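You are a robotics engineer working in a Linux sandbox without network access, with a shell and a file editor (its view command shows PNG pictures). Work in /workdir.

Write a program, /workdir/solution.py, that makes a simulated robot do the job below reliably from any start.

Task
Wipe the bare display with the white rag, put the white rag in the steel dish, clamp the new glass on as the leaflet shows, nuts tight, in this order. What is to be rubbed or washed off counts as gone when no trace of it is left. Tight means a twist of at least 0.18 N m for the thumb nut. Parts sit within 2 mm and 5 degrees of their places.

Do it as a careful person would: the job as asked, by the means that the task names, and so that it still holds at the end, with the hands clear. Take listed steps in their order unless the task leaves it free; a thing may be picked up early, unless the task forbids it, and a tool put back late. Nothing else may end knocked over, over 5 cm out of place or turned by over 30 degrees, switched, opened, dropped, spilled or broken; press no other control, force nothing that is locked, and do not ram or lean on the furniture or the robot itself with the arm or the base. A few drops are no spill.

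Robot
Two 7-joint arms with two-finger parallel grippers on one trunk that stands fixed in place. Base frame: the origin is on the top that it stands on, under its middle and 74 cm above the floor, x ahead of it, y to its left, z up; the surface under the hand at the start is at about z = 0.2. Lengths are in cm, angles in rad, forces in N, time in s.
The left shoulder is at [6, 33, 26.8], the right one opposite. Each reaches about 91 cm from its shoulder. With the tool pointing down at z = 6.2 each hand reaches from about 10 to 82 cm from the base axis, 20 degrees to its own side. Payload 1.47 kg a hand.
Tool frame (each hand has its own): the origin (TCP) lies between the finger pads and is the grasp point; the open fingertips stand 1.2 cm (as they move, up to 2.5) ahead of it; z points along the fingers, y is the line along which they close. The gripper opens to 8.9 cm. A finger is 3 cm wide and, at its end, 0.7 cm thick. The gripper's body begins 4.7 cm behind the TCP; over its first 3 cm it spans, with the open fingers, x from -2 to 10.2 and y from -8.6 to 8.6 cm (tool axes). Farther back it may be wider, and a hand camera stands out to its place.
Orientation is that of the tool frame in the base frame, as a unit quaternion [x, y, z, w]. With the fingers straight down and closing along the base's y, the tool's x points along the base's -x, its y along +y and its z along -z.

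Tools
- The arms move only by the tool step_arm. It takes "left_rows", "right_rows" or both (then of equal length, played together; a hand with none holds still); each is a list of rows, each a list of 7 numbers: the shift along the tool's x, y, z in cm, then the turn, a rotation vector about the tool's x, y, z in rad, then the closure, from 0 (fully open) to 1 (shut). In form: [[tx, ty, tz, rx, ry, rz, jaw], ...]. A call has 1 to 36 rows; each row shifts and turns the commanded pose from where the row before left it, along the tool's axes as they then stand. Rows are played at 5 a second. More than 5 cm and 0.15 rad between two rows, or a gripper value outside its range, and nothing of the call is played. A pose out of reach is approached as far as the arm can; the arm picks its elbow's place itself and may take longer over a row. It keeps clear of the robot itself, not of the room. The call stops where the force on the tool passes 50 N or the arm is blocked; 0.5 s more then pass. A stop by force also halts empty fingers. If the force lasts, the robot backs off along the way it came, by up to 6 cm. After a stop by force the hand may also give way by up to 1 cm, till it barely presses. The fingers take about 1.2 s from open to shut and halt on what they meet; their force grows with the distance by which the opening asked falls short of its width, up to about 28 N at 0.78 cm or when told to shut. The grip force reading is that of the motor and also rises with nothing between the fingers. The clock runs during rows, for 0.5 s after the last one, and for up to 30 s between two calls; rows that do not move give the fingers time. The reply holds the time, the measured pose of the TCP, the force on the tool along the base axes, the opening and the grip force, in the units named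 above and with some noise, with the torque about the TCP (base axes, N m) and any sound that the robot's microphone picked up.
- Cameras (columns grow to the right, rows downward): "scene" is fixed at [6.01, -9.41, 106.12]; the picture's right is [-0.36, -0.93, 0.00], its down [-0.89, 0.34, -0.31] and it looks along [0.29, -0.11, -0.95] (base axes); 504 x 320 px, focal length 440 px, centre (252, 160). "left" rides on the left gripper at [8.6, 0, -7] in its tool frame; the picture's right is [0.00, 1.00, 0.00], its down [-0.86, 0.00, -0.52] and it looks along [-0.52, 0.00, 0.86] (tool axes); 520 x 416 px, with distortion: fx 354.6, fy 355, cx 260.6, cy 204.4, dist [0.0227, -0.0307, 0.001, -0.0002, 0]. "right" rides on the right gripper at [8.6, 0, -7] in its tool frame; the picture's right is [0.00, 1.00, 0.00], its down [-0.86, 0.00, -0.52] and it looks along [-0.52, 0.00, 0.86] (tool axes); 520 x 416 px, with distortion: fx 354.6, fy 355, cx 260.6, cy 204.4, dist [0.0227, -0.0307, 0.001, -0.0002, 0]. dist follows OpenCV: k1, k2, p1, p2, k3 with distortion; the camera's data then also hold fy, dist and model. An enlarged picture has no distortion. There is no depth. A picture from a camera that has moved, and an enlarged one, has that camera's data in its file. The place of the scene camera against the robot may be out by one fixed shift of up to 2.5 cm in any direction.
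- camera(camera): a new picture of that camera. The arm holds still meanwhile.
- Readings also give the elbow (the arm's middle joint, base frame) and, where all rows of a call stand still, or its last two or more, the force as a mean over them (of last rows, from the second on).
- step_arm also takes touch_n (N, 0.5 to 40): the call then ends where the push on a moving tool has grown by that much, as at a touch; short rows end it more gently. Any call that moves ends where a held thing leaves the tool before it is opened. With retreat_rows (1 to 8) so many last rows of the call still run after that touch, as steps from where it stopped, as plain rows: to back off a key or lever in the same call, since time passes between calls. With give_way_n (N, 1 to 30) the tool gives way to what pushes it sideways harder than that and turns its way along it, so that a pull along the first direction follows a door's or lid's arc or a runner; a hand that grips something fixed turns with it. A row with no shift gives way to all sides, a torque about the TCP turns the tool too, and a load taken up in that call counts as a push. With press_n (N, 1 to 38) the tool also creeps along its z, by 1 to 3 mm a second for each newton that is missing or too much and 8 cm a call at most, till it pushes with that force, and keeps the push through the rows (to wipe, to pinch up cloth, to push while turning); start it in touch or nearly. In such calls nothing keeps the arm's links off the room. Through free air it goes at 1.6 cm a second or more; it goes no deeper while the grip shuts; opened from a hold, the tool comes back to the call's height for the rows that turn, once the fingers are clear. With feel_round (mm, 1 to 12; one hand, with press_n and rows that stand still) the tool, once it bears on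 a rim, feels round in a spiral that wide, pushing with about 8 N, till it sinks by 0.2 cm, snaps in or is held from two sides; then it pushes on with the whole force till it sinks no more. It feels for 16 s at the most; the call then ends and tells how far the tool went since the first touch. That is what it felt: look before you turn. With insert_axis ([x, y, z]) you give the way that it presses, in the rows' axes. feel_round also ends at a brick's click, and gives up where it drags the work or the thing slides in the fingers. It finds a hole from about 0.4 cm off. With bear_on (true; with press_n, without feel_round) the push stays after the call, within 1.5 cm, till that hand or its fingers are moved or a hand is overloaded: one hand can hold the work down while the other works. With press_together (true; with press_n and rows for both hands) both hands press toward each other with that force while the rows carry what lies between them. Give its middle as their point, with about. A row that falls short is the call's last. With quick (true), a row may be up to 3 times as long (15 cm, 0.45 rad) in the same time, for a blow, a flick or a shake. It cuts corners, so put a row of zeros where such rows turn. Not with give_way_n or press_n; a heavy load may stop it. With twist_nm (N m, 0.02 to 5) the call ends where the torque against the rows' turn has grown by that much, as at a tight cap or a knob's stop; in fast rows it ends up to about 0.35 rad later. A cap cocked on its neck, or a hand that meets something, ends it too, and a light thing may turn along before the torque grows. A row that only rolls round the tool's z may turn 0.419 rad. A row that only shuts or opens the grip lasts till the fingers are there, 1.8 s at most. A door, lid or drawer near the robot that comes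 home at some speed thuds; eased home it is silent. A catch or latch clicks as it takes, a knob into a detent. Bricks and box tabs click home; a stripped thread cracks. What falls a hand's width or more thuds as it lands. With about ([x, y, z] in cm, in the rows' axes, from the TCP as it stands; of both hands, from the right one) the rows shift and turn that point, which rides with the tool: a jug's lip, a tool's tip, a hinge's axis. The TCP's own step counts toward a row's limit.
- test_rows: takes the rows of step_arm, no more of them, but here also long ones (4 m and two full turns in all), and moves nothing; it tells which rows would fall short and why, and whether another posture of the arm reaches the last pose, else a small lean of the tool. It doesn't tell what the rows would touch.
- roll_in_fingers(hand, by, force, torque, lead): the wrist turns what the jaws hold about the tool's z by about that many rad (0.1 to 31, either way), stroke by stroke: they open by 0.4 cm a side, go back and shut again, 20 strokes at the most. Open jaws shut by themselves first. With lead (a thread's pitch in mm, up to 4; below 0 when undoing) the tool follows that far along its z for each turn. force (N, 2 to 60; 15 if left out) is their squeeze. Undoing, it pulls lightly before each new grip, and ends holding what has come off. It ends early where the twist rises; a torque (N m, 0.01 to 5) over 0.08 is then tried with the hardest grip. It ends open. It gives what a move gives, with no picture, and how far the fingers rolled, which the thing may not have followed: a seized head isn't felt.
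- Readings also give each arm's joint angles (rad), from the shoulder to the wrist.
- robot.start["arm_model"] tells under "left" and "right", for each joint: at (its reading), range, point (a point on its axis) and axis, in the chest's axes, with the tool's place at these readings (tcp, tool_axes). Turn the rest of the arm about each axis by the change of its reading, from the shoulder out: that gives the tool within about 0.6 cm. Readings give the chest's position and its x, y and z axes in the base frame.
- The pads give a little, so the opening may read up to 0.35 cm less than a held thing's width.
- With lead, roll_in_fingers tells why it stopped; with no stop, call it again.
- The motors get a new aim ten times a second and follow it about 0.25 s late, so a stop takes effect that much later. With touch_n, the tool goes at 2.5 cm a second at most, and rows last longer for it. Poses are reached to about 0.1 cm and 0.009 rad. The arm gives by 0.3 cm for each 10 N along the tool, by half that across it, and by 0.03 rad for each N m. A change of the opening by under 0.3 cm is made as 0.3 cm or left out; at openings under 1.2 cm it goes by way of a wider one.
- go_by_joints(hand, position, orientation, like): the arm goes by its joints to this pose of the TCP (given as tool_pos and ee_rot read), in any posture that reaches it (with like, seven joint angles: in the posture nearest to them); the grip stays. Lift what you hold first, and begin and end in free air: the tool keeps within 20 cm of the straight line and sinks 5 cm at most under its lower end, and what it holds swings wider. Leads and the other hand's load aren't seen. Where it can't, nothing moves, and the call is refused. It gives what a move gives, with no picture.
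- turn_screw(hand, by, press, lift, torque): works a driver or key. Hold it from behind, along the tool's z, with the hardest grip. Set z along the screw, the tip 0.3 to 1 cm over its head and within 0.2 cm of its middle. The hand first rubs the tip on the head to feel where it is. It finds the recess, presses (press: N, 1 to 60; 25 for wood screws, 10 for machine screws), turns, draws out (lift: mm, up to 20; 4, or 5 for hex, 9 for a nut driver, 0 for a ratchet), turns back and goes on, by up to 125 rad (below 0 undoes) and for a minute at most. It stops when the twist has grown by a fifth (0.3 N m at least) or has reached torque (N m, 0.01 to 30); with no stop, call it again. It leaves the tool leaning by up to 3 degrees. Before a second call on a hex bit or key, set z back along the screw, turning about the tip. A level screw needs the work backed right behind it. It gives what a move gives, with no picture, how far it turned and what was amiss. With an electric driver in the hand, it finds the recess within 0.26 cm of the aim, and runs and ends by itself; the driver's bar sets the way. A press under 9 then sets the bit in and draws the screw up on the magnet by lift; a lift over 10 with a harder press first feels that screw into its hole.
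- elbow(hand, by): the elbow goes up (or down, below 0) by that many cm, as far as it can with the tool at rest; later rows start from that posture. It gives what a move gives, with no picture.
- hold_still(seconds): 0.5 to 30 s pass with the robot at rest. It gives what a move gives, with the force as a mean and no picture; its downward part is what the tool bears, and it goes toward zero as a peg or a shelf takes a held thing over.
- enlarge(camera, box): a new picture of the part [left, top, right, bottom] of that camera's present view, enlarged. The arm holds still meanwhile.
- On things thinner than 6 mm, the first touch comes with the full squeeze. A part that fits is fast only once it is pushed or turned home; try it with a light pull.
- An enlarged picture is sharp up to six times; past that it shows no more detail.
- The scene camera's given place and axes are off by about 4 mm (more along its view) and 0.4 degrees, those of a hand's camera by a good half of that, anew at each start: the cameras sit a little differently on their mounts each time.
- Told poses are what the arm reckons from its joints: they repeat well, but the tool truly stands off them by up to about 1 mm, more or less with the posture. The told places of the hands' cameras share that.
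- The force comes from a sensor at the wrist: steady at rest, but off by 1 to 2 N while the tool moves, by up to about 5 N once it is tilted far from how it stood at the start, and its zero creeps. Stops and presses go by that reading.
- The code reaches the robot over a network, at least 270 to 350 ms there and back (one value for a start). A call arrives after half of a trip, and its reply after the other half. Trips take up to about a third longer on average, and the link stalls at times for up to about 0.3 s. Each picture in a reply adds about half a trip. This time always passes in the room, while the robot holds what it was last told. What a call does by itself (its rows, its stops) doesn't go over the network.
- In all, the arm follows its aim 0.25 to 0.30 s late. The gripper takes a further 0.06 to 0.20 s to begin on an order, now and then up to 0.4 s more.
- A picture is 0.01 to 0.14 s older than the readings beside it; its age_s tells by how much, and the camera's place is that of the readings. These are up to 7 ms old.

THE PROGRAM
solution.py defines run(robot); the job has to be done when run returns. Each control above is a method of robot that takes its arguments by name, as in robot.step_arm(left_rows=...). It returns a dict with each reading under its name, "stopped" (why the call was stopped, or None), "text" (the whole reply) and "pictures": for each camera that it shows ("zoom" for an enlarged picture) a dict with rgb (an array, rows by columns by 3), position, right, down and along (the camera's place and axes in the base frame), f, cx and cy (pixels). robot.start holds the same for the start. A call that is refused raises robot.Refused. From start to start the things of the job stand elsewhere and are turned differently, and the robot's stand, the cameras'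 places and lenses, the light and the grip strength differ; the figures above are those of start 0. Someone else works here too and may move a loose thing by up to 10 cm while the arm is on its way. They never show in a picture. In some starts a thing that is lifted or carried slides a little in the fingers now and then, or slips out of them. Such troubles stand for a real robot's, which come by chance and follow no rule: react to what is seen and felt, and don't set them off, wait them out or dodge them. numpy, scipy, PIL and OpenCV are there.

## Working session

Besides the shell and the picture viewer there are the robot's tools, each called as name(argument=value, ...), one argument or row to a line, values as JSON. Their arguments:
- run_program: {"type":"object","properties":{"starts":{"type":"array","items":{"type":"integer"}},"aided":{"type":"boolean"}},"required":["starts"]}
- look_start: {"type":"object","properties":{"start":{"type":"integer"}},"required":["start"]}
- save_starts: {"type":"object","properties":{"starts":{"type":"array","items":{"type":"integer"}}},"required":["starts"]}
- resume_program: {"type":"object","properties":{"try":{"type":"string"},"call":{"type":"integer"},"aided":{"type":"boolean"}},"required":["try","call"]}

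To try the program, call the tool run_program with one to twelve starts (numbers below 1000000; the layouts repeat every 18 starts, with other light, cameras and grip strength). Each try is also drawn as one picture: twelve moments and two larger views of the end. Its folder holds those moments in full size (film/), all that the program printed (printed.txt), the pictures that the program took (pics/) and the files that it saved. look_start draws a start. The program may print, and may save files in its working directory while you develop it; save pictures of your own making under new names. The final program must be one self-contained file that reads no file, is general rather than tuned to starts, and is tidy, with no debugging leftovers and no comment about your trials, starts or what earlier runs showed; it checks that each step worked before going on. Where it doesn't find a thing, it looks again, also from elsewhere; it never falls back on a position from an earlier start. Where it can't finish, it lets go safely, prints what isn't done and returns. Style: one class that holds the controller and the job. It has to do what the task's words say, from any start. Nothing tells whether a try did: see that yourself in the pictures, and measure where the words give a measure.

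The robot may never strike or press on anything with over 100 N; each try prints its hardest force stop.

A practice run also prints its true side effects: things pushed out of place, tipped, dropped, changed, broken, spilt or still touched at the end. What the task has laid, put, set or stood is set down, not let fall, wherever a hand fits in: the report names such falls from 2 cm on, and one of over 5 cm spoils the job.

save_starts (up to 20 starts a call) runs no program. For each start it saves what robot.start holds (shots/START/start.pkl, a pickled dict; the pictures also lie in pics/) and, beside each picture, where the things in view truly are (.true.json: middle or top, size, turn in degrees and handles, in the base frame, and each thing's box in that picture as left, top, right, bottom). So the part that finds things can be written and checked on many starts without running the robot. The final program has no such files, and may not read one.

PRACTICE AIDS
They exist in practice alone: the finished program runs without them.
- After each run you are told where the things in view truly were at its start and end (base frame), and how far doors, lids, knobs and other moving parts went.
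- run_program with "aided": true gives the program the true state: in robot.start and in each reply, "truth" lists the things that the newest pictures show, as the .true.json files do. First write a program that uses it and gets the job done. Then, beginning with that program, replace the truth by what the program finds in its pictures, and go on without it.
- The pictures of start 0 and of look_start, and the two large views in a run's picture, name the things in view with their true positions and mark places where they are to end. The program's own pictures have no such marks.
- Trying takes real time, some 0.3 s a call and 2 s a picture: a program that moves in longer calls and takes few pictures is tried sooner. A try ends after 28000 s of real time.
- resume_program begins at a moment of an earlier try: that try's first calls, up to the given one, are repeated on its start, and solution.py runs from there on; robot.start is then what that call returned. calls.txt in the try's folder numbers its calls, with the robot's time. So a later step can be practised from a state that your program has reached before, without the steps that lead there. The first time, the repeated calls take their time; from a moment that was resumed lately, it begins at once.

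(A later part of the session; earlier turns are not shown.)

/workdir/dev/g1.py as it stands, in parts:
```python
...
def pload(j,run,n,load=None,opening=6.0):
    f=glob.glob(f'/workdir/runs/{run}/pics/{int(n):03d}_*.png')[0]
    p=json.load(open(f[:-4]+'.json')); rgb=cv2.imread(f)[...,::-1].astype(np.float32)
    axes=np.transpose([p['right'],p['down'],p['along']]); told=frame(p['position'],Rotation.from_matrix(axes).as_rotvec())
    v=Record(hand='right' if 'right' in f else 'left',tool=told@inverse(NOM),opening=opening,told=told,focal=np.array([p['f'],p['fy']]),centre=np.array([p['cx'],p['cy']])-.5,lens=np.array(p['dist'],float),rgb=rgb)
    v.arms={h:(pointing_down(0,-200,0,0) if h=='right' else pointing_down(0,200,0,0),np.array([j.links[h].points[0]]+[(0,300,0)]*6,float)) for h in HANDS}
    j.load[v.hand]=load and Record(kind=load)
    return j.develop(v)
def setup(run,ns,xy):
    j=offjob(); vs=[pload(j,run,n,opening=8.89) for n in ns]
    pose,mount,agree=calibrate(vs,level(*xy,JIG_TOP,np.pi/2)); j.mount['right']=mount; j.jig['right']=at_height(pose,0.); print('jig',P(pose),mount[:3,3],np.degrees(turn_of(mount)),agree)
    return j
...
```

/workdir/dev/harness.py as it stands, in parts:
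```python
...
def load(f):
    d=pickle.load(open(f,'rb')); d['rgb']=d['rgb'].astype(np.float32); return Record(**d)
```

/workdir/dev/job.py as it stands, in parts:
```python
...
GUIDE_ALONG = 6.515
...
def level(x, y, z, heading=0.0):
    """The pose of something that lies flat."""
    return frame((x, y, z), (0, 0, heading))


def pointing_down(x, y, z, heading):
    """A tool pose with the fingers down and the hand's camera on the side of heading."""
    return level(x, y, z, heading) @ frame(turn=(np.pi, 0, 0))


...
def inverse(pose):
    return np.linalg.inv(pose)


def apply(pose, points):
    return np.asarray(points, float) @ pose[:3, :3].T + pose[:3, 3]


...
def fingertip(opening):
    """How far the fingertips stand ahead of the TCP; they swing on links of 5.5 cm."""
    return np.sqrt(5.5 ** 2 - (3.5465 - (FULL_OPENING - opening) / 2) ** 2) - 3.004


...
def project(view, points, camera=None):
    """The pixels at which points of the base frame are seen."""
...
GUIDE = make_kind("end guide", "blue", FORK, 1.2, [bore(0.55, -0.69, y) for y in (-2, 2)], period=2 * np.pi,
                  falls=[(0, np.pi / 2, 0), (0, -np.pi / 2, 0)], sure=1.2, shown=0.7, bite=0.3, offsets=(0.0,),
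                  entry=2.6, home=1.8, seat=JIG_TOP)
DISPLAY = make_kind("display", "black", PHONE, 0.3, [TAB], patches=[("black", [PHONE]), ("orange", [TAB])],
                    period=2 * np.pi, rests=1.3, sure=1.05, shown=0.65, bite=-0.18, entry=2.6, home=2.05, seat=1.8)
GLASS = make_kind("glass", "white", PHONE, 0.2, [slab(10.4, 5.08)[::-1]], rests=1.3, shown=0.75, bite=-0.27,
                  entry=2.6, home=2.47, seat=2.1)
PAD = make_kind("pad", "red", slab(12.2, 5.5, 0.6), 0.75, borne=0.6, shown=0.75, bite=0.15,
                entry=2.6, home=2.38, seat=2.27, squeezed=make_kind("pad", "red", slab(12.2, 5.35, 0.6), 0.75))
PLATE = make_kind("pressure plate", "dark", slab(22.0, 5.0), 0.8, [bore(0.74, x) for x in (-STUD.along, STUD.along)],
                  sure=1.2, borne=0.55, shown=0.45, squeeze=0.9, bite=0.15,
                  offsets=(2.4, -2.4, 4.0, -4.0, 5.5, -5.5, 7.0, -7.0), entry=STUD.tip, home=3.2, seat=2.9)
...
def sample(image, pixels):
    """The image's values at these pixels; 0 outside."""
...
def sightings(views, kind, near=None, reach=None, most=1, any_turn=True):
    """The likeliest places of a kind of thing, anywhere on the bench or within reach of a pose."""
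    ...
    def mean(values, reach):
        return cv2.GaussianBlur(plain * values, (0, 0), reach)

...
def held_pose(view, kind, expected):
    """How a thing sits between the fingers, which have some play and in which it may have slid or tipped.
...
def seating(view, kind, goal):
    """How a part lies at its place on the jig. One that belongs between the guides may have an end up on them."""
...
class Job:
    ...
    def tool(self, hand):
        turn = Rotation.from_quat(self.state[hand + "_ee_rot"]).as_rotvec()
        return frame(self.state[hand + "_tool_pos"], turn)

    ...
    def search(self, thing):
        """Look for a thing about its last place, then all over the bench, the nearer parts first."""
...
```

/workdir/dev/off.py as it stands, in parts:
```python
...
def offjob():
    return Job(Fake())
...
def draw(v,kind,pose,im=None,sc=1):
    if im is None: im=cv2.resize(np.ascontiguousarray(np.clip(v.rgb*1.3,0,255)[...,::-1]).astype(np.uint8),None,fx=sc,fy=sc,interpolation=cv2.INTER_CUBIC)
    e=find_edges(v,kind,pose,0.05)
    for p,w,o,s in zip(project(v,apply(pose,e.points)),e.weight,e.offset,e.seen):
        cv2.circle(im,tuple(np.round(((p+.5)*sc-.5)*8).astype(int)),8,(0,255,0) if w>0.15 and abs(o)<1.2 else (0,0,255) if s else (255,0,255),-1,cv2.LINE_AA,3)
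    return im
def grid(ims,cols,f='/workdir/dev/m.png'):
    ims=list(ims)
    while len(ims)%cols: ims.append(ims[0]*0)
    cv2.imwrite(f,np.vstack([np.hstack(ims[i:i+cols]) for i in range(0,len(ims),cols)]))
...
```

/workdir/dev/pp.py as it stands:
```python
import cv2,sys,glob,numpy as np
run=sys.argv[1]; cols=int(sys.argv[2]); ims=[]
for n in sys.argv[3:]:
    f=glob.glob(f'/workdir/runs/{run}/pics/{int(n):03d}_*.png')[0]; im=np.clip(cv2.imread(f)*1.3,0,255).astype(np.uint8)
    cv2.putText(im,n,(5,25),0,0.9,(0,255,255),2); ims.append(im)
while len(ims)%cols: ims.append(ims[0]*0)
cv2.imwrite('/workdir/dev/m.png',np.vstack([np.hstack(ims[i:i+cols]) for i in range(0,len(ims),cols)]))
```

View /workdir/runs/044_start605/film.png

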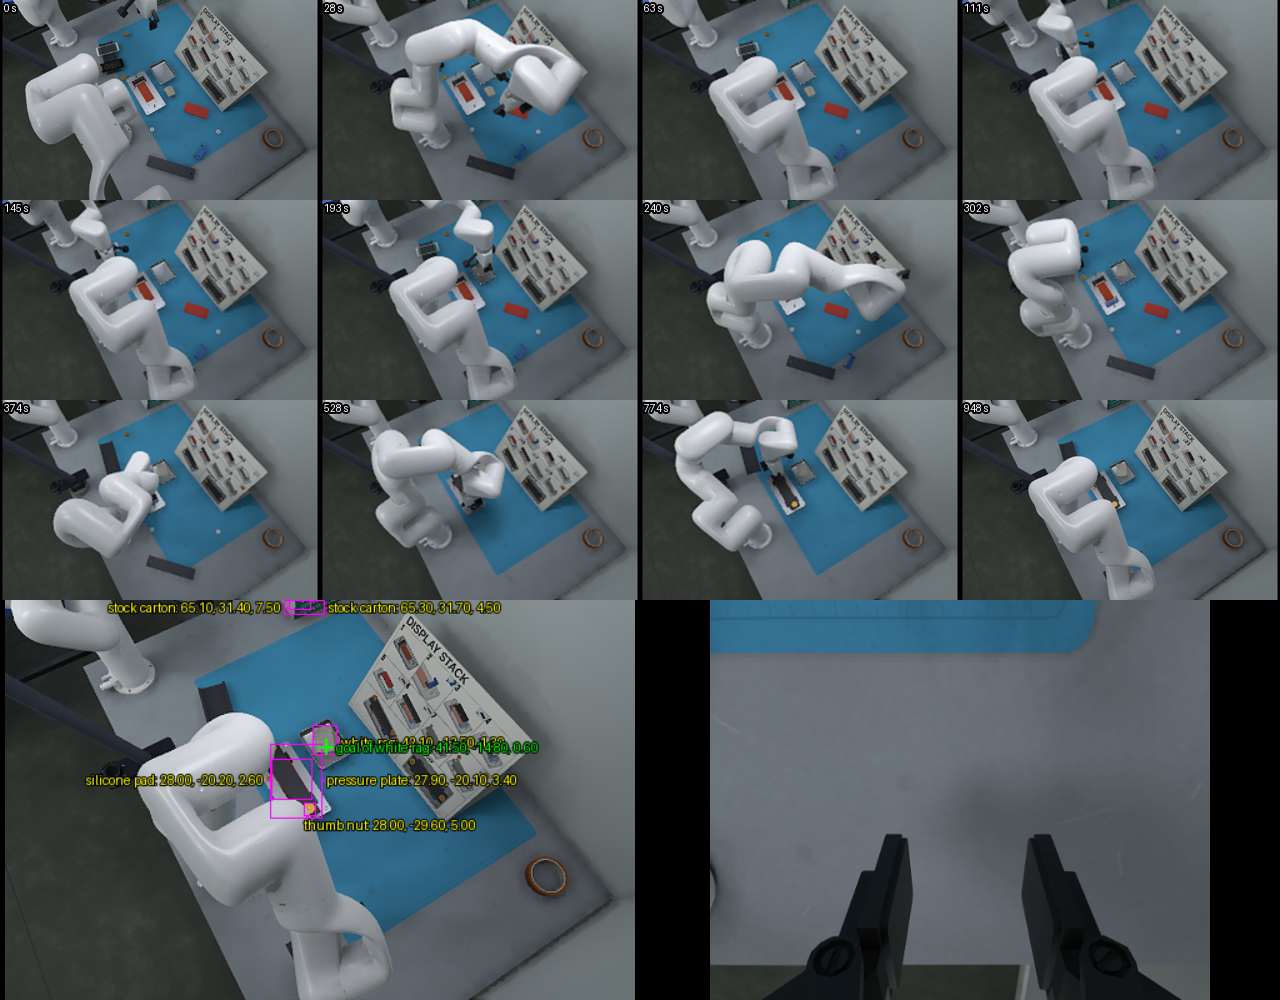

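```bash
cd /workdir/dev; cat > g6.py <<'EOF'
from g1 import *
run='044_start605'; j=setup(run,(21,23,26,28),(28,-20)); jig=j.jig['right']; ims=[]
for n,kind,al in ((153,GUIDE,-GUIDE_ALONG),(173,DISPLAY,0),(192,GLASS,0),(210,PAD,0)):
  for m in (n-7,n):
    v=pload(j,run,m,None,6.7); goal=jig@level(al,0,kind.seat,np.pi*(kind is DISPLAY)); s=seating(v,kind,goal); print(m,kind.name,P(v.tool),P(inverse(goal)@s.pose),'%.2f'%s.support)
for m,kind in ((204,PAD),(219,PLATE),(227,PLATE)):
    v=pload(j,run,m,None,6.7); goal=jig@level(0,0,kind.seat); s=seating(v,kind,goal); print(m,kind.name,P(v.tool),P(inverse(goal)@s.pose),'%.2f'%s.support)
EOF
python3 g6.py; sed -n 160,195p ../runs/044_start605/calls.txt | cut -c1-100; python3 pp.py 044_start605 4 176 182 185 192 195 200 204 210 213 219 227 234
```

```text
jig (27.97 -19.88 1.40 90.0° t0.0) [ 0.06 -0.25 -0.12] [ 0.03 -0.01 -0.03] 1.0
146 end guide (36.34 -65.10 9.83 -63.5° t5.3) (0.00 0.00 0.00 0.0° t0.0) 0.00
153 end guide (36.35 -65.09 9.78 -63.5° t5.3) (0.00 0.00 0.00 0.0° t0.0) 0.00
166 display (20.37 2.57 9.81 -12.9° t0.1) (0.00 -0.40 0.40 -2.3° t3.7) 0.00
173 display (20.07 2.83 9.87 -12.9° t0.1) (0.00 -0.40 0.40 -2.3° t3.7) 0.00
185 glass (22.79 13.62 9.78 -12.7° t0.2) (-0.00 -0.40 0.25 -2.3° t2.3) 0.00
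192 glass (22.61 13.60 9.84 -12.8° t0.2) (-0.00 -0.40 0.25 -2.3° t2.3) 0.00
160 336.3 s camera
161 339.1 s go_by_joints
162 341.9 s step_arm
163 342.3 s camera
164 343.8 s step_arm
165 346.0 s step_arm
166 347.4 s step_arm
167 348.9 s step_arm
168 349.3 s camera
169 351.2 s step_arm
170 354.3 s go_by_joints
171 354.6 s camera
172 356.0 s step_arm
173 359.1 s step_arm
174 361.5 s step_arm
175 363.6 s step_arm
176 365.2 s step_arm
177 365.6 s camera
178 369.1 s go_by_joints
179 371.8 s step_arm
180 372.1 s camera
181 373.6 s step_arm
182 375.8 s step_arm
183 377.3 s step_arm
184 378.7 s step_arm
185 379.0 s camera
186 380.5 s step_arm
187 385.7 s go_by_joints
188 387.8 s go_by_joints
189 390.1 s go_by_joints
190 392.2 s go_by_joints
191 394.6 s go_by_joints
192 394.9 s camera
193 396.3 s step_arm
194 399.4 s step_arm
195 402.5 s step_armTraceback (most recent call last):
  File "/workdir/dev/g6.py", line 5, in <module>
    v=pload(j,run,m,None,6.7); goal=jig@level(al,0,kind.seat,np.pi*(kind is DISPLAY)); s=seating(v,kind,goal); print(m,kind.name,P(v.tool),P(inverse(goal)@s.pose),'%.2f'%s.support)
  File "/workdir/dev/g1.py", line 5, in pload
    f=glob.glob(f'/workdir/runs/{run}/pics/{int(n):03d}_*.png')[0]
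      ~~~~~~~~~~~~~~~~~~~~~~~~~~~~~~~~~~~~~~~~~~~~~~~~~~~~~~~~~^^^
IndexError: list index out of range
```

View /workdir/dev/m.png

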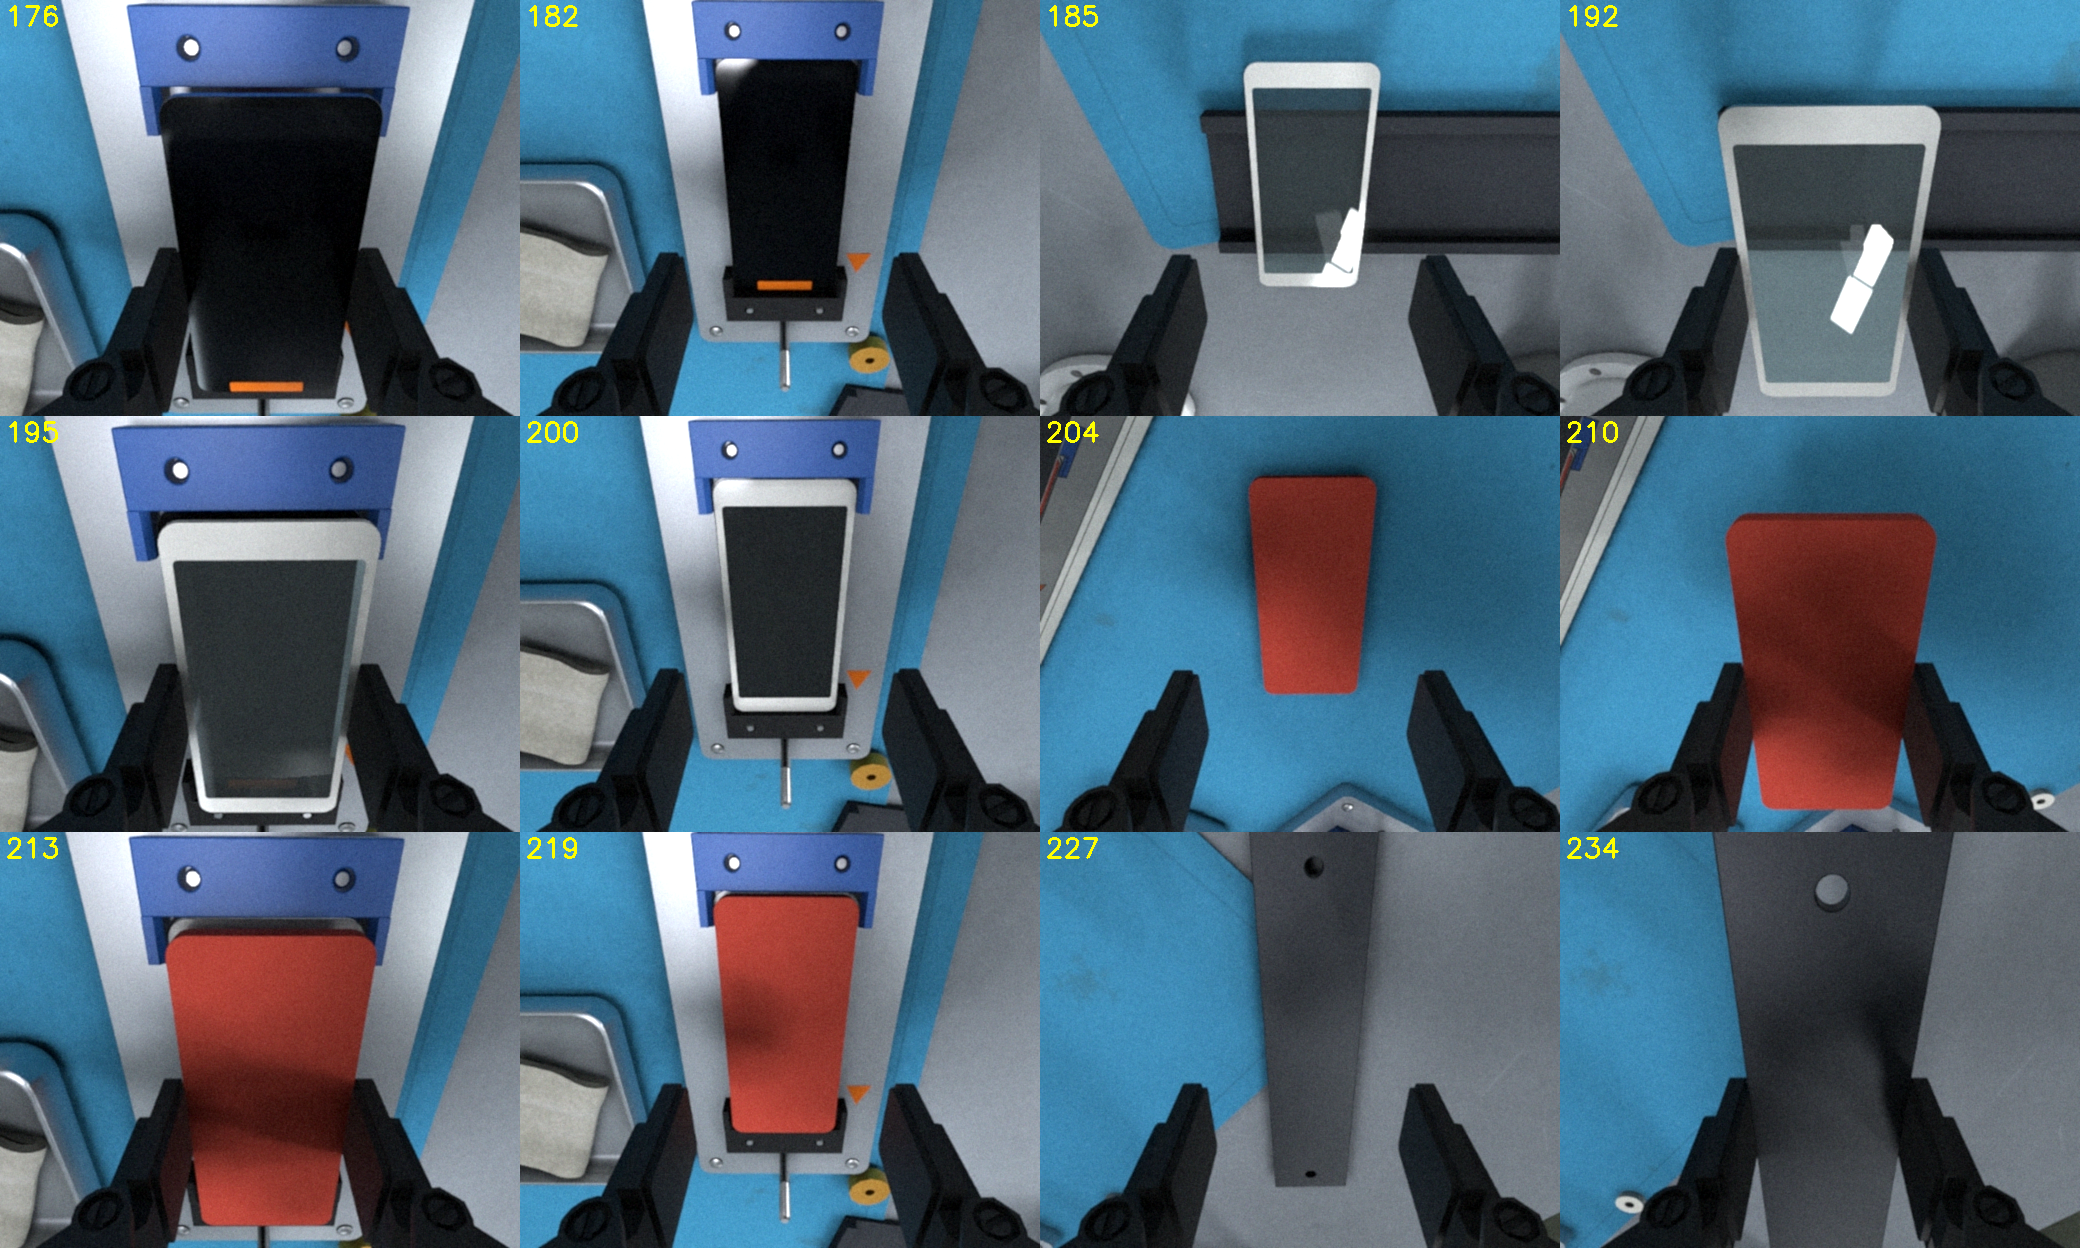

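```bash
cd /workdir/dev; cat > g6.py <<'EOF'
from g1 import *
run='044_start605'; j=setup(run,(21,23,26,28),(28,-20)); jig=j.jig['right']; ims=[]
for m,kind,al in ((163,GUIDE,-GUIDE_ALONG),(182,DISPLAY,0),(200,GLASS,0),(219,PAD,0),(244,PLATE,0),(182,GUIDE,-GUIDE_ALONG),(200,GUIDE,-GUIDE_ALONG),(219,GUIDE,-GUIDE_ALONG)):
    v=pload(j,run,m,None,6.7); goal=jig@level(al,0,kind.seat,np.pi*(kind is DISPLAY)); s=seating(v,kind,goal); print(m,kind.name,P(v.tool),P(inverse(goal)@s.pose),'%.2f'%s.support)
v=pload(j,run,204,opening=6.9); s=sightings([v],PAD,level(45.2,-41.7,.2,np.radians(129)),1.0,any_turn=False)[0]; print('rest',P(s.pose),s.support,P(v.tool))
ih=inverse(pointing_down(0,0,PAD.bite+fingertip(5.5),0))
for n in (210,213):
    v=pload(j,run,n,PAD,5.35); h=held_pose(v,PAD.squeezed,v.tool@ih); print(n,P(v.tool),P(h.pose),P(inverse(v.tool@ih)@h.pose),h.support); ims.append(draw(v,PAD.squeezed,h.pose,sc=2)); ih=inverse(v.tool)@h.pose
grid(ims,2)
EOF
python3 g6.py; cat > s4.py <<'EOF'
import re,glob,numpy as np
R=[];J=[]
for f in sorted(glob.glob('/workdir/runs/0[2-4]*/log.txt')):
    kind=None; holds=[]
    for l in open(f):
        m=re.search(r'  jig \((\S+) (\S+)',l)
        if m: x,y=float(m[1]),float(m[2]); J.append((x-min((23,28),key=lambda a:abs(a-x)),y-min((-15,-20,-25),key=lambda a:abs(a-y))))
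        if f[14:17]<'026': continue
        m=re.search(r'== place_on_jig (\w+)',l)
        if m: kind=m[1]; holds=[]
        m=re.search(r'hold \d+ \((\S+) (\S+) (\S+) .*?\) (\S+)/\S+ at \((\S+) (\S+) (\S+) .*TRUE \[(\S+), (\S+)\]',l)
        if m: holds.append([float(a) for a in m.groups()])
        m=re.search(r'sits \d+ True \((\S+) (\S+) \S+ .*TRUE \[(\S+), (\S+)\] \[(\S+), (\S+)\] y(\S+) t0',l)
        if m and kind=='pad' and holds:
            y=float(m[4]); R.append((f[14:26],holds[-1][0],holds[-1][3],holds[-1][5]-holds[-1][8],float(m[1]),y-min((-15,-20,-25),key=lambda a:abs(a-y))))
J=np.array(J); print(len(J),J.mean(0),J.std(0))
A=np.array([r[1:] for r in R]); print('dx in hand, support, told-true y, sits x, true dy\n',A.mean(0).round(3),A.std(0).round(3)); print(np.corrcoef(A.T).round(2))
for r in sorted(R,key=lambda r:r[2])[:12]: print(r[0],np.round(r[1:],2))
EOF
python3 s4.py
```

```text
jig (27.97 -19.88 1.40 90.0° t0.0) [ 0.06 -0.25 -0.12] [ 0.03 -0.01 -0.03] 1.0
163 end guide (27.96 -26.46 9.79 -90.3° t0.1) (0.00 0.01 0.01 -0.2° t0.3) 0.91
182 display (28.00 -19.83 9.87 -90.0° t0.1) (-0.06 0.03 -0.06 0.0° t0.2) 0.86
200 glass (27.93 -19.94 9.83 -90.5° t0.3) (0.07 -0.02 -0.05 -0.1° t0.4) 0.99
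219 pad (27.96 -19.84 9.85 -90.0° t0.4) (-0.01 -0.05 -0.03 -0.1° t0.4) 0.93
244 pressure plate (28.02 -22.24 9.83 -89.8° t1.1) (0.07 0.04 -0.01 0.2° t0.1) 0.88
182 end guide (28.00 -19.83 9.87 -90.0° t0.1) (-0.03 -0.04 0.03 0.0° t0.6) 0.82
200 end guide (27.93 -19.94 9.83 -90.5° t0.3) (0.05 -0.03 0.02 -0.0° t0.8) 0.77
219 end guide (27.96 -19.84 9.85 -90.0° t0.4) (-0.03 -0.03 0.04 -0.1° t0.6) 0.83
rest (45.14 -41.54 0.23 129.1° t0.6) 0.9361702127659575 (45.46 -41.44 9.80 -51.4° t0.1)
210 (45.16 -41.46 9.88 -50.9° t0.1) (45.17 -41.51 7.47 -50.9° t0.1) (0.06 -0.02 -0.09 0.0° t0.3) 1.0
213 (27.91 -19.81 5.51 -90.0° t0.2) (27.88 -19.88 3.11 -90.0° t0.2) (0.02 0.00 0.02 0.0° t0.2) 0.9680851063829787
296 [-0.0039527  -0.01209459] [0.0881774  0.07222575]
dx in hand, support, told-true y, sits x, true dy
 [ 0.005  0.98  -0.013  0.003 -0.02 ] [0.046 0.065 0.076 0.041 0.051]
[[ 1.    0.17  0.27 -0.08 -0.14]
 [ 0.17  1.   -0.    0.12  0.01]
 [ 0.27 -0.    1.   -0.05 -0.38]
 [-0.08  0.12 -0.05  1.    0.2 ]
 [-0.14  0.01 -0.38  0.2   1.  ]]
038_start476 [-0.07  0.48 -0.04 -0.05  0.  ]
043_start573 [ 0.1   0.93  0.16 -0.04 -0.2 ]
028_start428 [-0.01  0.94 -0.06  0.08  0.  ]
027_start411 [-0.04  0.96  0.06  0.05  0.  ]
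028_start422 [ 0.07  0.96 -0.13  0.05  0.  ]
038_start470 [0.   0.96 0.11 0.02 0.  ]
027_start401 [-0.01  0.97 -0.03  0.01  0.  ]
043_start575 [ 0.03  0.97 -0.04 -0.01  0.  ]
026_start309 [ 0.03  0.98 -0.07  0.02  0.  ]
028_start421 [-0.11  0.98 -0.05  0.06  0.  ]
036_start447 [0.05 0.98 0.06 0.07 0.  ]
036_start451 [-0.02  0.98 -0.09 -0.05 -0.1 ]
```

View /workdir/dev/m.png

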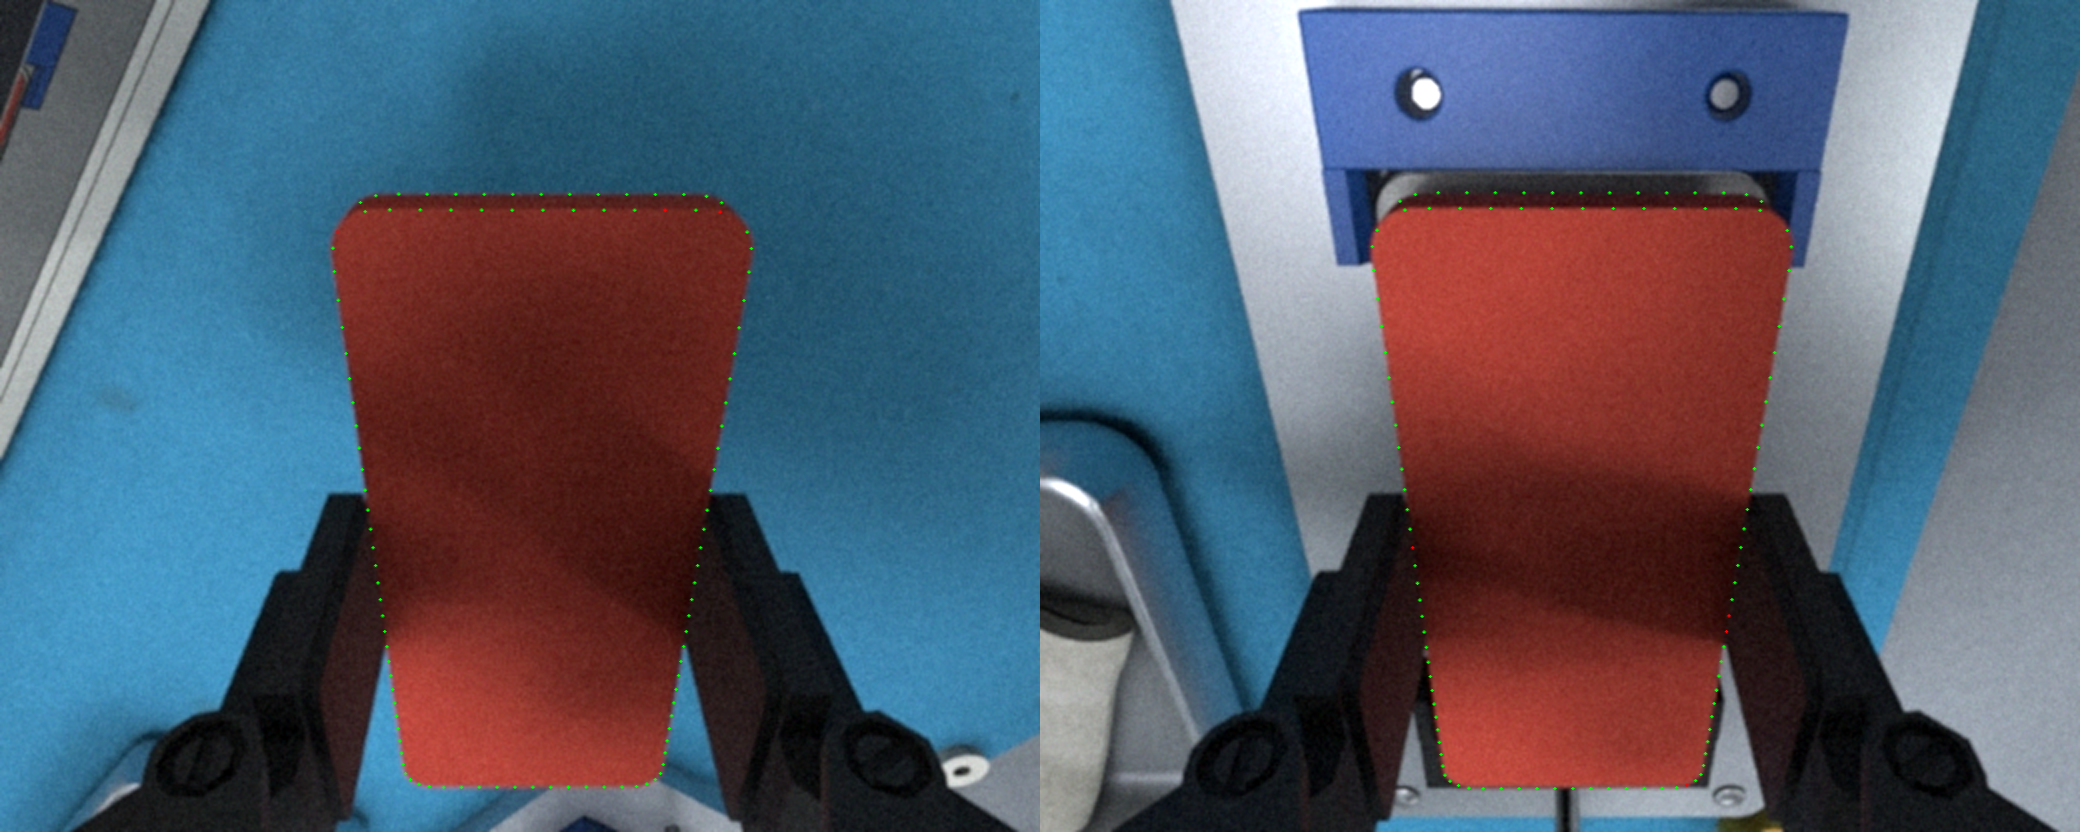

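```bash
cd /workdir/dev; cat > s5.py <<'EOF'
import pickle,glob,os,numpy as np,collections,sys
C=collections.defaultdict(list)
for run in sorted(glob.glob('/workdir/runs/0[234]*')):
    if run.split('/')[-1]<'027': continue
    fs=sorted(glob.glob(run+'/v*.pkl')); seq=[]; on=False; last=None
    for f in fs:
        n=os.path.basename(f)[5:-4]
        if n=='pad_sits_at': on=True
        if not on: continue
        d=pickle.load(open(f,'rb')); now={t['name']:t for t in d.get('now',[])}
        if 'silicone pad' not in now: continue
        off=lambda t:(round(t['centre'][0]-min((23,28),key=lambda a:abs(a-t['centre'][0])),1)+0,round(t['centre'][1]-min((-15,-20,-25),key=lambda a:abs(a-t['centre'][1])),1)+0)
        p=off(now['silicone pad']); q=off(now['pressure plate']) if 'pressure plate' in now else None
        if q and (max(map(abs,q))>0.3 or now['pressure plate']['centre'][2]>3.6): q=None
        if last is None or p!=last[0] or (q and q!=last[1]):
            seq.append('%s pad%s pl%s'%(n,p,q))
            if last is not None and p!=last[0]: C[n].append(np.subtract(p,last[0]))
        last=(p,q or (last and last[1]))
    if len(seq)>2: print(run[-12:],' | '.join(seq).replace('0.0','0').replace('_sits_at','S').replace('_check_hold','H').replace(', ',',')[:330])
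for k,v in C.items(): print(k,len(v),np.round(np.mean(v,0),2))
EOF
python3 s5.py | tail -60
```

```text
027_start400 padS pad(0,0) plNone | plateS pad(0.1,0.1) pl(0,0.1) | washerS pad(0,0) pl(0,0)
027_start401 padS pad(0,0) plNone | plateS pad(0,0) pl(0,0) | washerS pad(0.1,0) pl(0,0) | nutS pad(0,0) pl(0,0)
027_start402 padS pad(0,0) plNone | plateS pad(0,0) pl(0,0) | washerS pad(0.1,0.1) pl(0,0) | washerS pad(0,0.1) pl(0,0)
027_start403 padS pad(0,0) plNone | plateS pad(0,0) pl(-0.1,0) | washerS pad(0,0) pl(-0.1,-0.1) | nutS pad(0,0) pl(-0.1,0)
027_start404 padS pad(0,-0.1) plNone | plateS pad(0,-0.1) pl(0,0) | washerS pad(0,0) pl(0,0)
027_start405 padS pad(0,0) plNone | plateS pad(0,0.1) pl(0,-0.1) | washerS pad(0,0.1) pl(0.1,-0.1) | nutS pad(0,0.1) pl(0,0)
027_start406 padS pad(0,0) plNone | plateS pad(0,-0.1) pl(-0.1,-0.1) | washerS pad(0.1,-0.1) pl(-0.1,-0.1) | washerS pad(0.1,-0.1) pl(0,-0.1) | nutS pad(0,-0.1) pl(-0.1,-0.1)
027_start408 padS pad(0,-0.1) plNone | plateS pad(0,-0.1) pl(0,-0.1) | washerS pad(0.1,-0.1) pl(0,-0.1)
027_start409 padS pad(0,0) plNone | plateS pad(0,0) pl(0,0) | washerS pad(0,0) pl(0,0.1) | washerS pad(0,0) pl(0,0) | nutS pad(0,0) pl(0,0.1) | nutS pad(0,0) pl(-0.1,0)
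027_start410 padS pad(0,0) plNone | plateS pad(0.1,0) pl(0,0) | washerS pad(0,0) pl(0,0.1) | nutS pad(0,0) pl(0,0)
027_start411 padS pad(0,0) plNone | plate_fetch pad(0,0) pl(0,0) | plateS pad(0,0) pl(0,-0.1) | washerS pad(0,0) pl(0.1,-0.1) | nutS pad(0,0) pl(0,-0.1)
028_start422 padS pad(0.1,0) plNone | plateS pad(0.1,0) pl(0,0.1) | nutS pad(0.1,0) pl(0,0)
028_start427 padS pad(0,0) plNone | plateS pad(0,0) pl(0,0.1) | washerS pad(0.1,0) pl(0,0.1)
028_start428 padS pad(0,0) plNone | plateS pad(0.1,0.1) pl(0,0) | washerS pad(0.1,0.1) pl(0,0.1) | washerS pad(0.1,0.1) pl(0,0) | nutS pad(0.1,0.1) pl(0.1,0)
036_start444 padS pad(0,-0.1) plNone | plateS pad(0,-0.1) pl(0,0.1) | nutS pad(0,-0.1) pl(-0.1,0.1)
036_start447 padS pad(0,0) plNone | plateS pad(0,0) pl(0,0) | nutS pad(-0.1,0) pl(-0.1,0)
036_start448 padS pad(0,0) plNone | plateS pad(0,0) pl(-0.1,-0.1) | washerS pad(0.1,0.1) pl(0,0.1) | washerS pad(0.1,0.1) pl(0,0) | nutS pad(0.1,0.1) pl(0,0.1)
036_start450 padS pad(0,0.1) plNone | plateS pad(0,0.1) pl(0,-0.1) | washerS pad(0,0.1) pl(0,0) | washerS pad(0,0.1) pl(0,-0.1) | nutS pad(0,0) pl(0,0)
036_start451 padS pad(0,-0.1) plNone | plateS pad(0,-0.1) pl(0.1,-0.1) | washerS pad(0,0.1) pl(0,0.1) | washerS pad(0,0.1) pl(0,0) | nutS pad(0,0.1) pl(0,0.1)
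036_start453 padS pad(0,0) plNone | plateS pad(0,0) pl(0,0) | nutS pad(0,0) pl(-0.1,0)
036_start454 padS pad(0,0) plNone | plateS pad(0,0) pl(0,0) | washerS pad(0.1,0) pl(0,0) | nutS pad(0,0) pl(0,0) | nutS pad(0,0) pl(-0.1,0)
036_start455 padS pad(0,0) plNone | plateS pad(0,0.1) pl(0,0) | washerS pad(0.1,0) pl(0,0) | nutS pad(0,0.1) pl(0,0)
038_start465 padS pad(0.1,0) plNone | plateS pad(0.1,0) pl(0,0) | washerS pad(0.1,0) pl(0,-0.1)
038_start466 padS pad(0,0) plNone | plateS pad(0,0.1) pl(-0.1,0) | plateS pad(0,0.1) pl(0,0) | washerS pad(0.1,0.1) pl(0,0) | nutS pad(0,0) pl(0,-0.1)
038_start468 padS pad(0.1,-0.1) plNone | plateS pad(0.1,-0.1) pl(0,-0.1) | washerS pad(0.1,0) pl(0,0)
038_start469 padS pad(0,-0.7) plNone | plateS pad(0,-0.7) pl(0,0) | nutS pad(0,-0.6) plNone
038_start470 padS pad(0,0) plNone | plateS pad(0,-0.1) pl(0.1,0) | plateS pad(0,-0.1) pl(0,0) | washerS pad(0,0) pl(0,0.1) | washerS pad(0,-0.1) pl(0,-0.1)
038_start471 padS pad(0,0) plNone | plateS pad(0,0) pl(0,0) | nutS pad(0,0) pl(0,-0.1)
038_start472 padS pad(0,0) plNone | plateS pad(0,0) pl(0,0) | nutS pad(-0.1,0) pl(0,0)
038_start475 padS pad(0.1,0) plNone | plateS pad(0.1,0) pl(-0.1,0) | washerS pad(0.1,0) pl(0,0)
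038_start476 padS pad(0.1,0) plNone | plateS pad(0.2,0) pl(0,-0.1) | washerS pad(0.1,0) pl(0,-0.1) | nutS pad(0.1,0) pl(-0.1,0)
043_start570 padS pad(0,0) plNone | plateS pad(0,0) pl(-0.1,0.1) | washerS pad(0,0) pl(0,0.1)
043_start571 padS pad(0,0) plNone | plateS pad(0,0) pl(0,0) | washerS pad(0,0.1) pl(0,0) | washerS pad(0,0) pl(0,0)
043_start573 padS pad(-0.1,-0.2) plNone | plateS pad(-0.1,-0.2) pl(-0.1,-0.1) | washerS pad(0,-0.2) pl(0,-0.1) | washerS pad(0,-0.2) pl(0,0)
043_start574 padS pad(0,0) plNone | plateS pad(0,0) pl(0.1,0) | plateH pad(0.1,0) plNone | plateS pad(0.1,0) pl(0,0) | washerS pad(0.1,0.1) pl(0,0)
043_start575 padS pad(0,0) plNone | plateS pad(0,0) pl(0,0) | washerS pad(0.1,0) pl(0.1,0.1)
043_start576 padS pad(0,-0.1) plNone | plateS pad(0,-0.1) pl(0,0) | plateH pad(-0.1,-0.1) plNone | plateS pad(0,-0.1) pl(0,-0.1)
043_start577 padS pad(0,0) plNone | plateS pad(0.1,0) pl(0,0) | washerS pad(0.1,0.1) pl(0,0)
043_start578 padS pad(0,-0.1) plNone | plateS pad(0.1,0) pl(0,0.1) | washerS pad(0.1,-0.1) pl(0,0.1)
043_start579 padS pad(0.1,0) plNone | plateS pad(0.1,0) pl(0,0.1) | washerS pad(0.1,0) pl(0,0)
043_start580 padS pad(0,0) plNone | plateS pad(0,0) pl(0,0) | plateH pad(0.1,0) plNone | plateS pad(0.1,0) pl(0,-0.1)
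plate_sits_at 20 [0.05 0.02]
washer_sits_at 25 [0.03 0.02]
nut_sits_at 9 [-0.08 -0.  ]
plate_check_hold 3 [0.03 0.  ]
```

```bash
cd /workdir/dev; sed -n 199,315p ../runs/044_start605/calls.txt | awk '{printf "%s:%s:%s  ",$1,$2,$4}'; echo; python3 pp.py 044_start605 4 244 260 265 279 286 298 304 320 325 352 359
```

```text
199:407.2:camera  200:410.9:go_by_joints  201:414.2:go_by_joints  202:415.6:step_arm  203:416.0:camera  204:417.6:step_arm  205:422.2:step_arm  206:423.7:step_arm  207:425.2:step_arm  208:425.5:camera  209:427.6:step_arm  210:429.8:go_by_joints  211:432.0:go_by_joints  212:432.4:camera  213:433.6:step_arm  214:436.7:step_arm  215:439.6:step_arm  216:440.6:step_arm  217:442.3:step_arm  218:443.9:step_arm  219:444.2:camera  220:447.3:go_by_joints  221:449.8:go_by_joints  222:451.2:step_arm  223:451.5:camera  224:453.0:step_arm  225:456.9:step_arm  226:458.3:step_arm  227:459.6:step_arm  228:459.9:camera  229:461.5:step_arm  230:462.9:go_by_joints  231:463.2:camera  232:464.4:step_arm  233:467.5:step_arm  234:470.2:step_arm  235:471.3:step_arm  236:473.0:step_arm  237:474.7:step_arm  238:475.0:camera  239:478.4:go_by_joints  240:480.6:step_arm  241:481.0:camera  242:482.6:step_arm  243:484.4:step_arm  244:501.1:step_arm  245:503.4:step_arm  246:504.6:step_arm  247:504.9:camera  248:506.9:step_arm  249:508.2:go_by_joints  250:508.6:camera  251:509.9:step_arm  252:512.5:step_arm  253:515.7:step_arm  254:517.9:step_arm  255:519.6:step_arm  256:519.9:camera  257:522.2:go_by_joints  258:523.6:step_arm  259:523.9:camera  260:525.6:step_arm  261:528.4:step_arm  262:529.9:step_arm  263:531.1:step_arm  264:531.5:camera  265:534.2:step_arm  266:536.2:go_by_joints  267:538.1:go_by_joints  268:539.5:go_by_joints  269:541.5:go_by_joints  270:541.8:camera  271:543.0:step_arm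  272:545.7:step_arm  273:548.7:step_arm  274:550.9:step_arm  275:552.5:step_arm  276:552.9:camera  277:557.4:go_by_joints  278:558.7:step_arm  279:559.0:camera  280:560.6:step_arm  281:563.2:step_arm  282:564.6:step_arm  283:565.9:step_arm  284:566.2:camera  285:570.6:go_by_joints  286:571.6:step_arm  287:573.6:go_by_joints  288:575.4:go_by_joints  289:577.9:step_arm  290:641.9:roll_in_fingers  291:702.4:roll_in_fingers  292:703.8:step_arm  293:705.4:step_arm  294:707.0:go_by_joints  295:708.8:go_by_joints  296:711.3:step_arm  297:774.5:roll_in_fingers  298:836.7:roll_in_fingers  299:883.2:roll_in_fingers  300:884.4:step_arm  301:886.0:step_arm  302:887.8:go_by_joints  303:890.6:step_arm  304:919.6:roll_in_fingers  305:920.8:step_arm  306:921.3:camera  307:923.0:step_arm  308:926.0:go_by_joints  309:928.8:step_arm  310:941.0:roll_in_fingers  311:942.2:step_arm  312:942.5:camera  313:944.7:go_by_joints  314:946.8:go_by_joints  315:948.2:go_by_joints  
```

```bash
cd /workdir/dev; cat > g7.py <<'EOF'
from g1 import *
import re
def faces(run):
    fs=sorted(glob.glob(f'/workdir/runs/{run}/pics/*_left.png')+glob.glob(f'/workdir/runs/{run}/pics/*_right.png'))
    j=offjob(); found=[]; pose=None
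    for f in fs[2:]:
        n=int(os.path.basename(f)[:3]); v=pload(j,run,n,opening=1.0)
        if abs(v.tool[2,3]-21)>0.5: continue
        s=sightings([v],DISPLAY,level(*v.tool[:2,3],1.3),9.0)[0]
        if s.support>0.6: found.append((n,v,s.pose))
    return found
rows=[]
for run in sorted(glob.glob('/workdir/runs/%s_*'%sys.argv[1])):
    run=os.path.basename(run); F=faces(run); x,y=np.meshgrid(np.arange(-6.4,6.4,0.05),np.arange(-3,3,0.05)); ims=[]
    for n,v,p in F[:2]+F[-2:]:
        im=sample(v.rgb,project(v,apply(p,np.stack([x,y,0*x+0.3],-1)))); im=np.clip(cv2.GaussianBlur(im,(0,0),1.2)*4,0,255).astype(np.uint8)[...,::-1].copy()
        cv2.putText(im,'%s %d'%(run[-3:],n),(3,14),0,0.45,(0,255,255),1); ims.append(im)
    rows+=ims; print(run,[f[0] for f in F],flush=True)
grid(rows,8)
EOF
timeout 550 python3 g7.py 044
```

```text
044_start600 [59, 61, 72, 74, 85, 87, 97, 99]
044_start601 [59, 70, 72, 83, 85, 96, 98]
044_start602 [57, 59, 71, 73, 84, 86, 96, 98]
044_start603 [60, 73, 83, 86, 96, 98]
044_start604 [64, 74, 77, 87, 90, 100, 102]
044_start605 [56, 58, 69, 84, 94, 96]
044_start606 [57, 68, 70, 83, 93, 95]
044_start607 [59, 62, 72, 75, 85, 88, 98, 100]
044_start608 [55, 88, 90, 101, 103, 113, 115]
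044_start609 [57, 59, 70, 72, 85, 96, 98]
044_start610 [77, 87, 90, 102, 112, 114]
044_start611 [59, 70, 72, 83, 85, 95, 97]
```

View /workdir/dev/m.png

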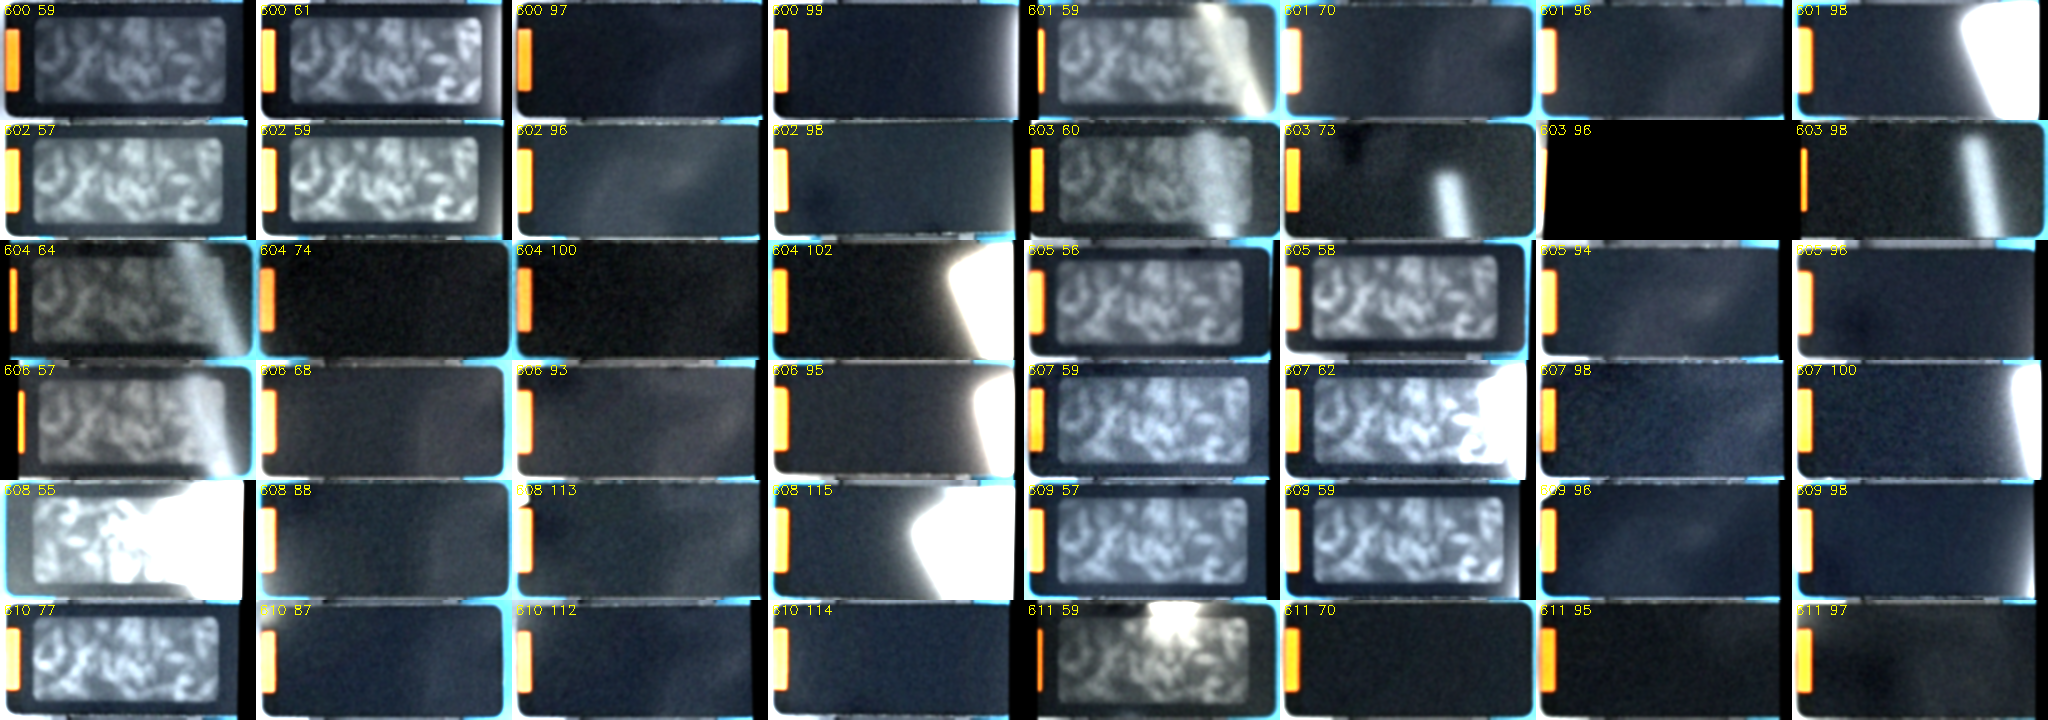

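```bash
cd /workdir/dev; L=$(ls ../runs/044_start603/pics | grep png | awk -F_ '$1>98 && $1<165 {printf "%d ",$1}'); echo $L; python3 pp.py 044_start603 4 $(echo $L | cut -d' ' -f1-12)
```

```text
100 107 110 121 123 127 136 143 147 154 159 164
```

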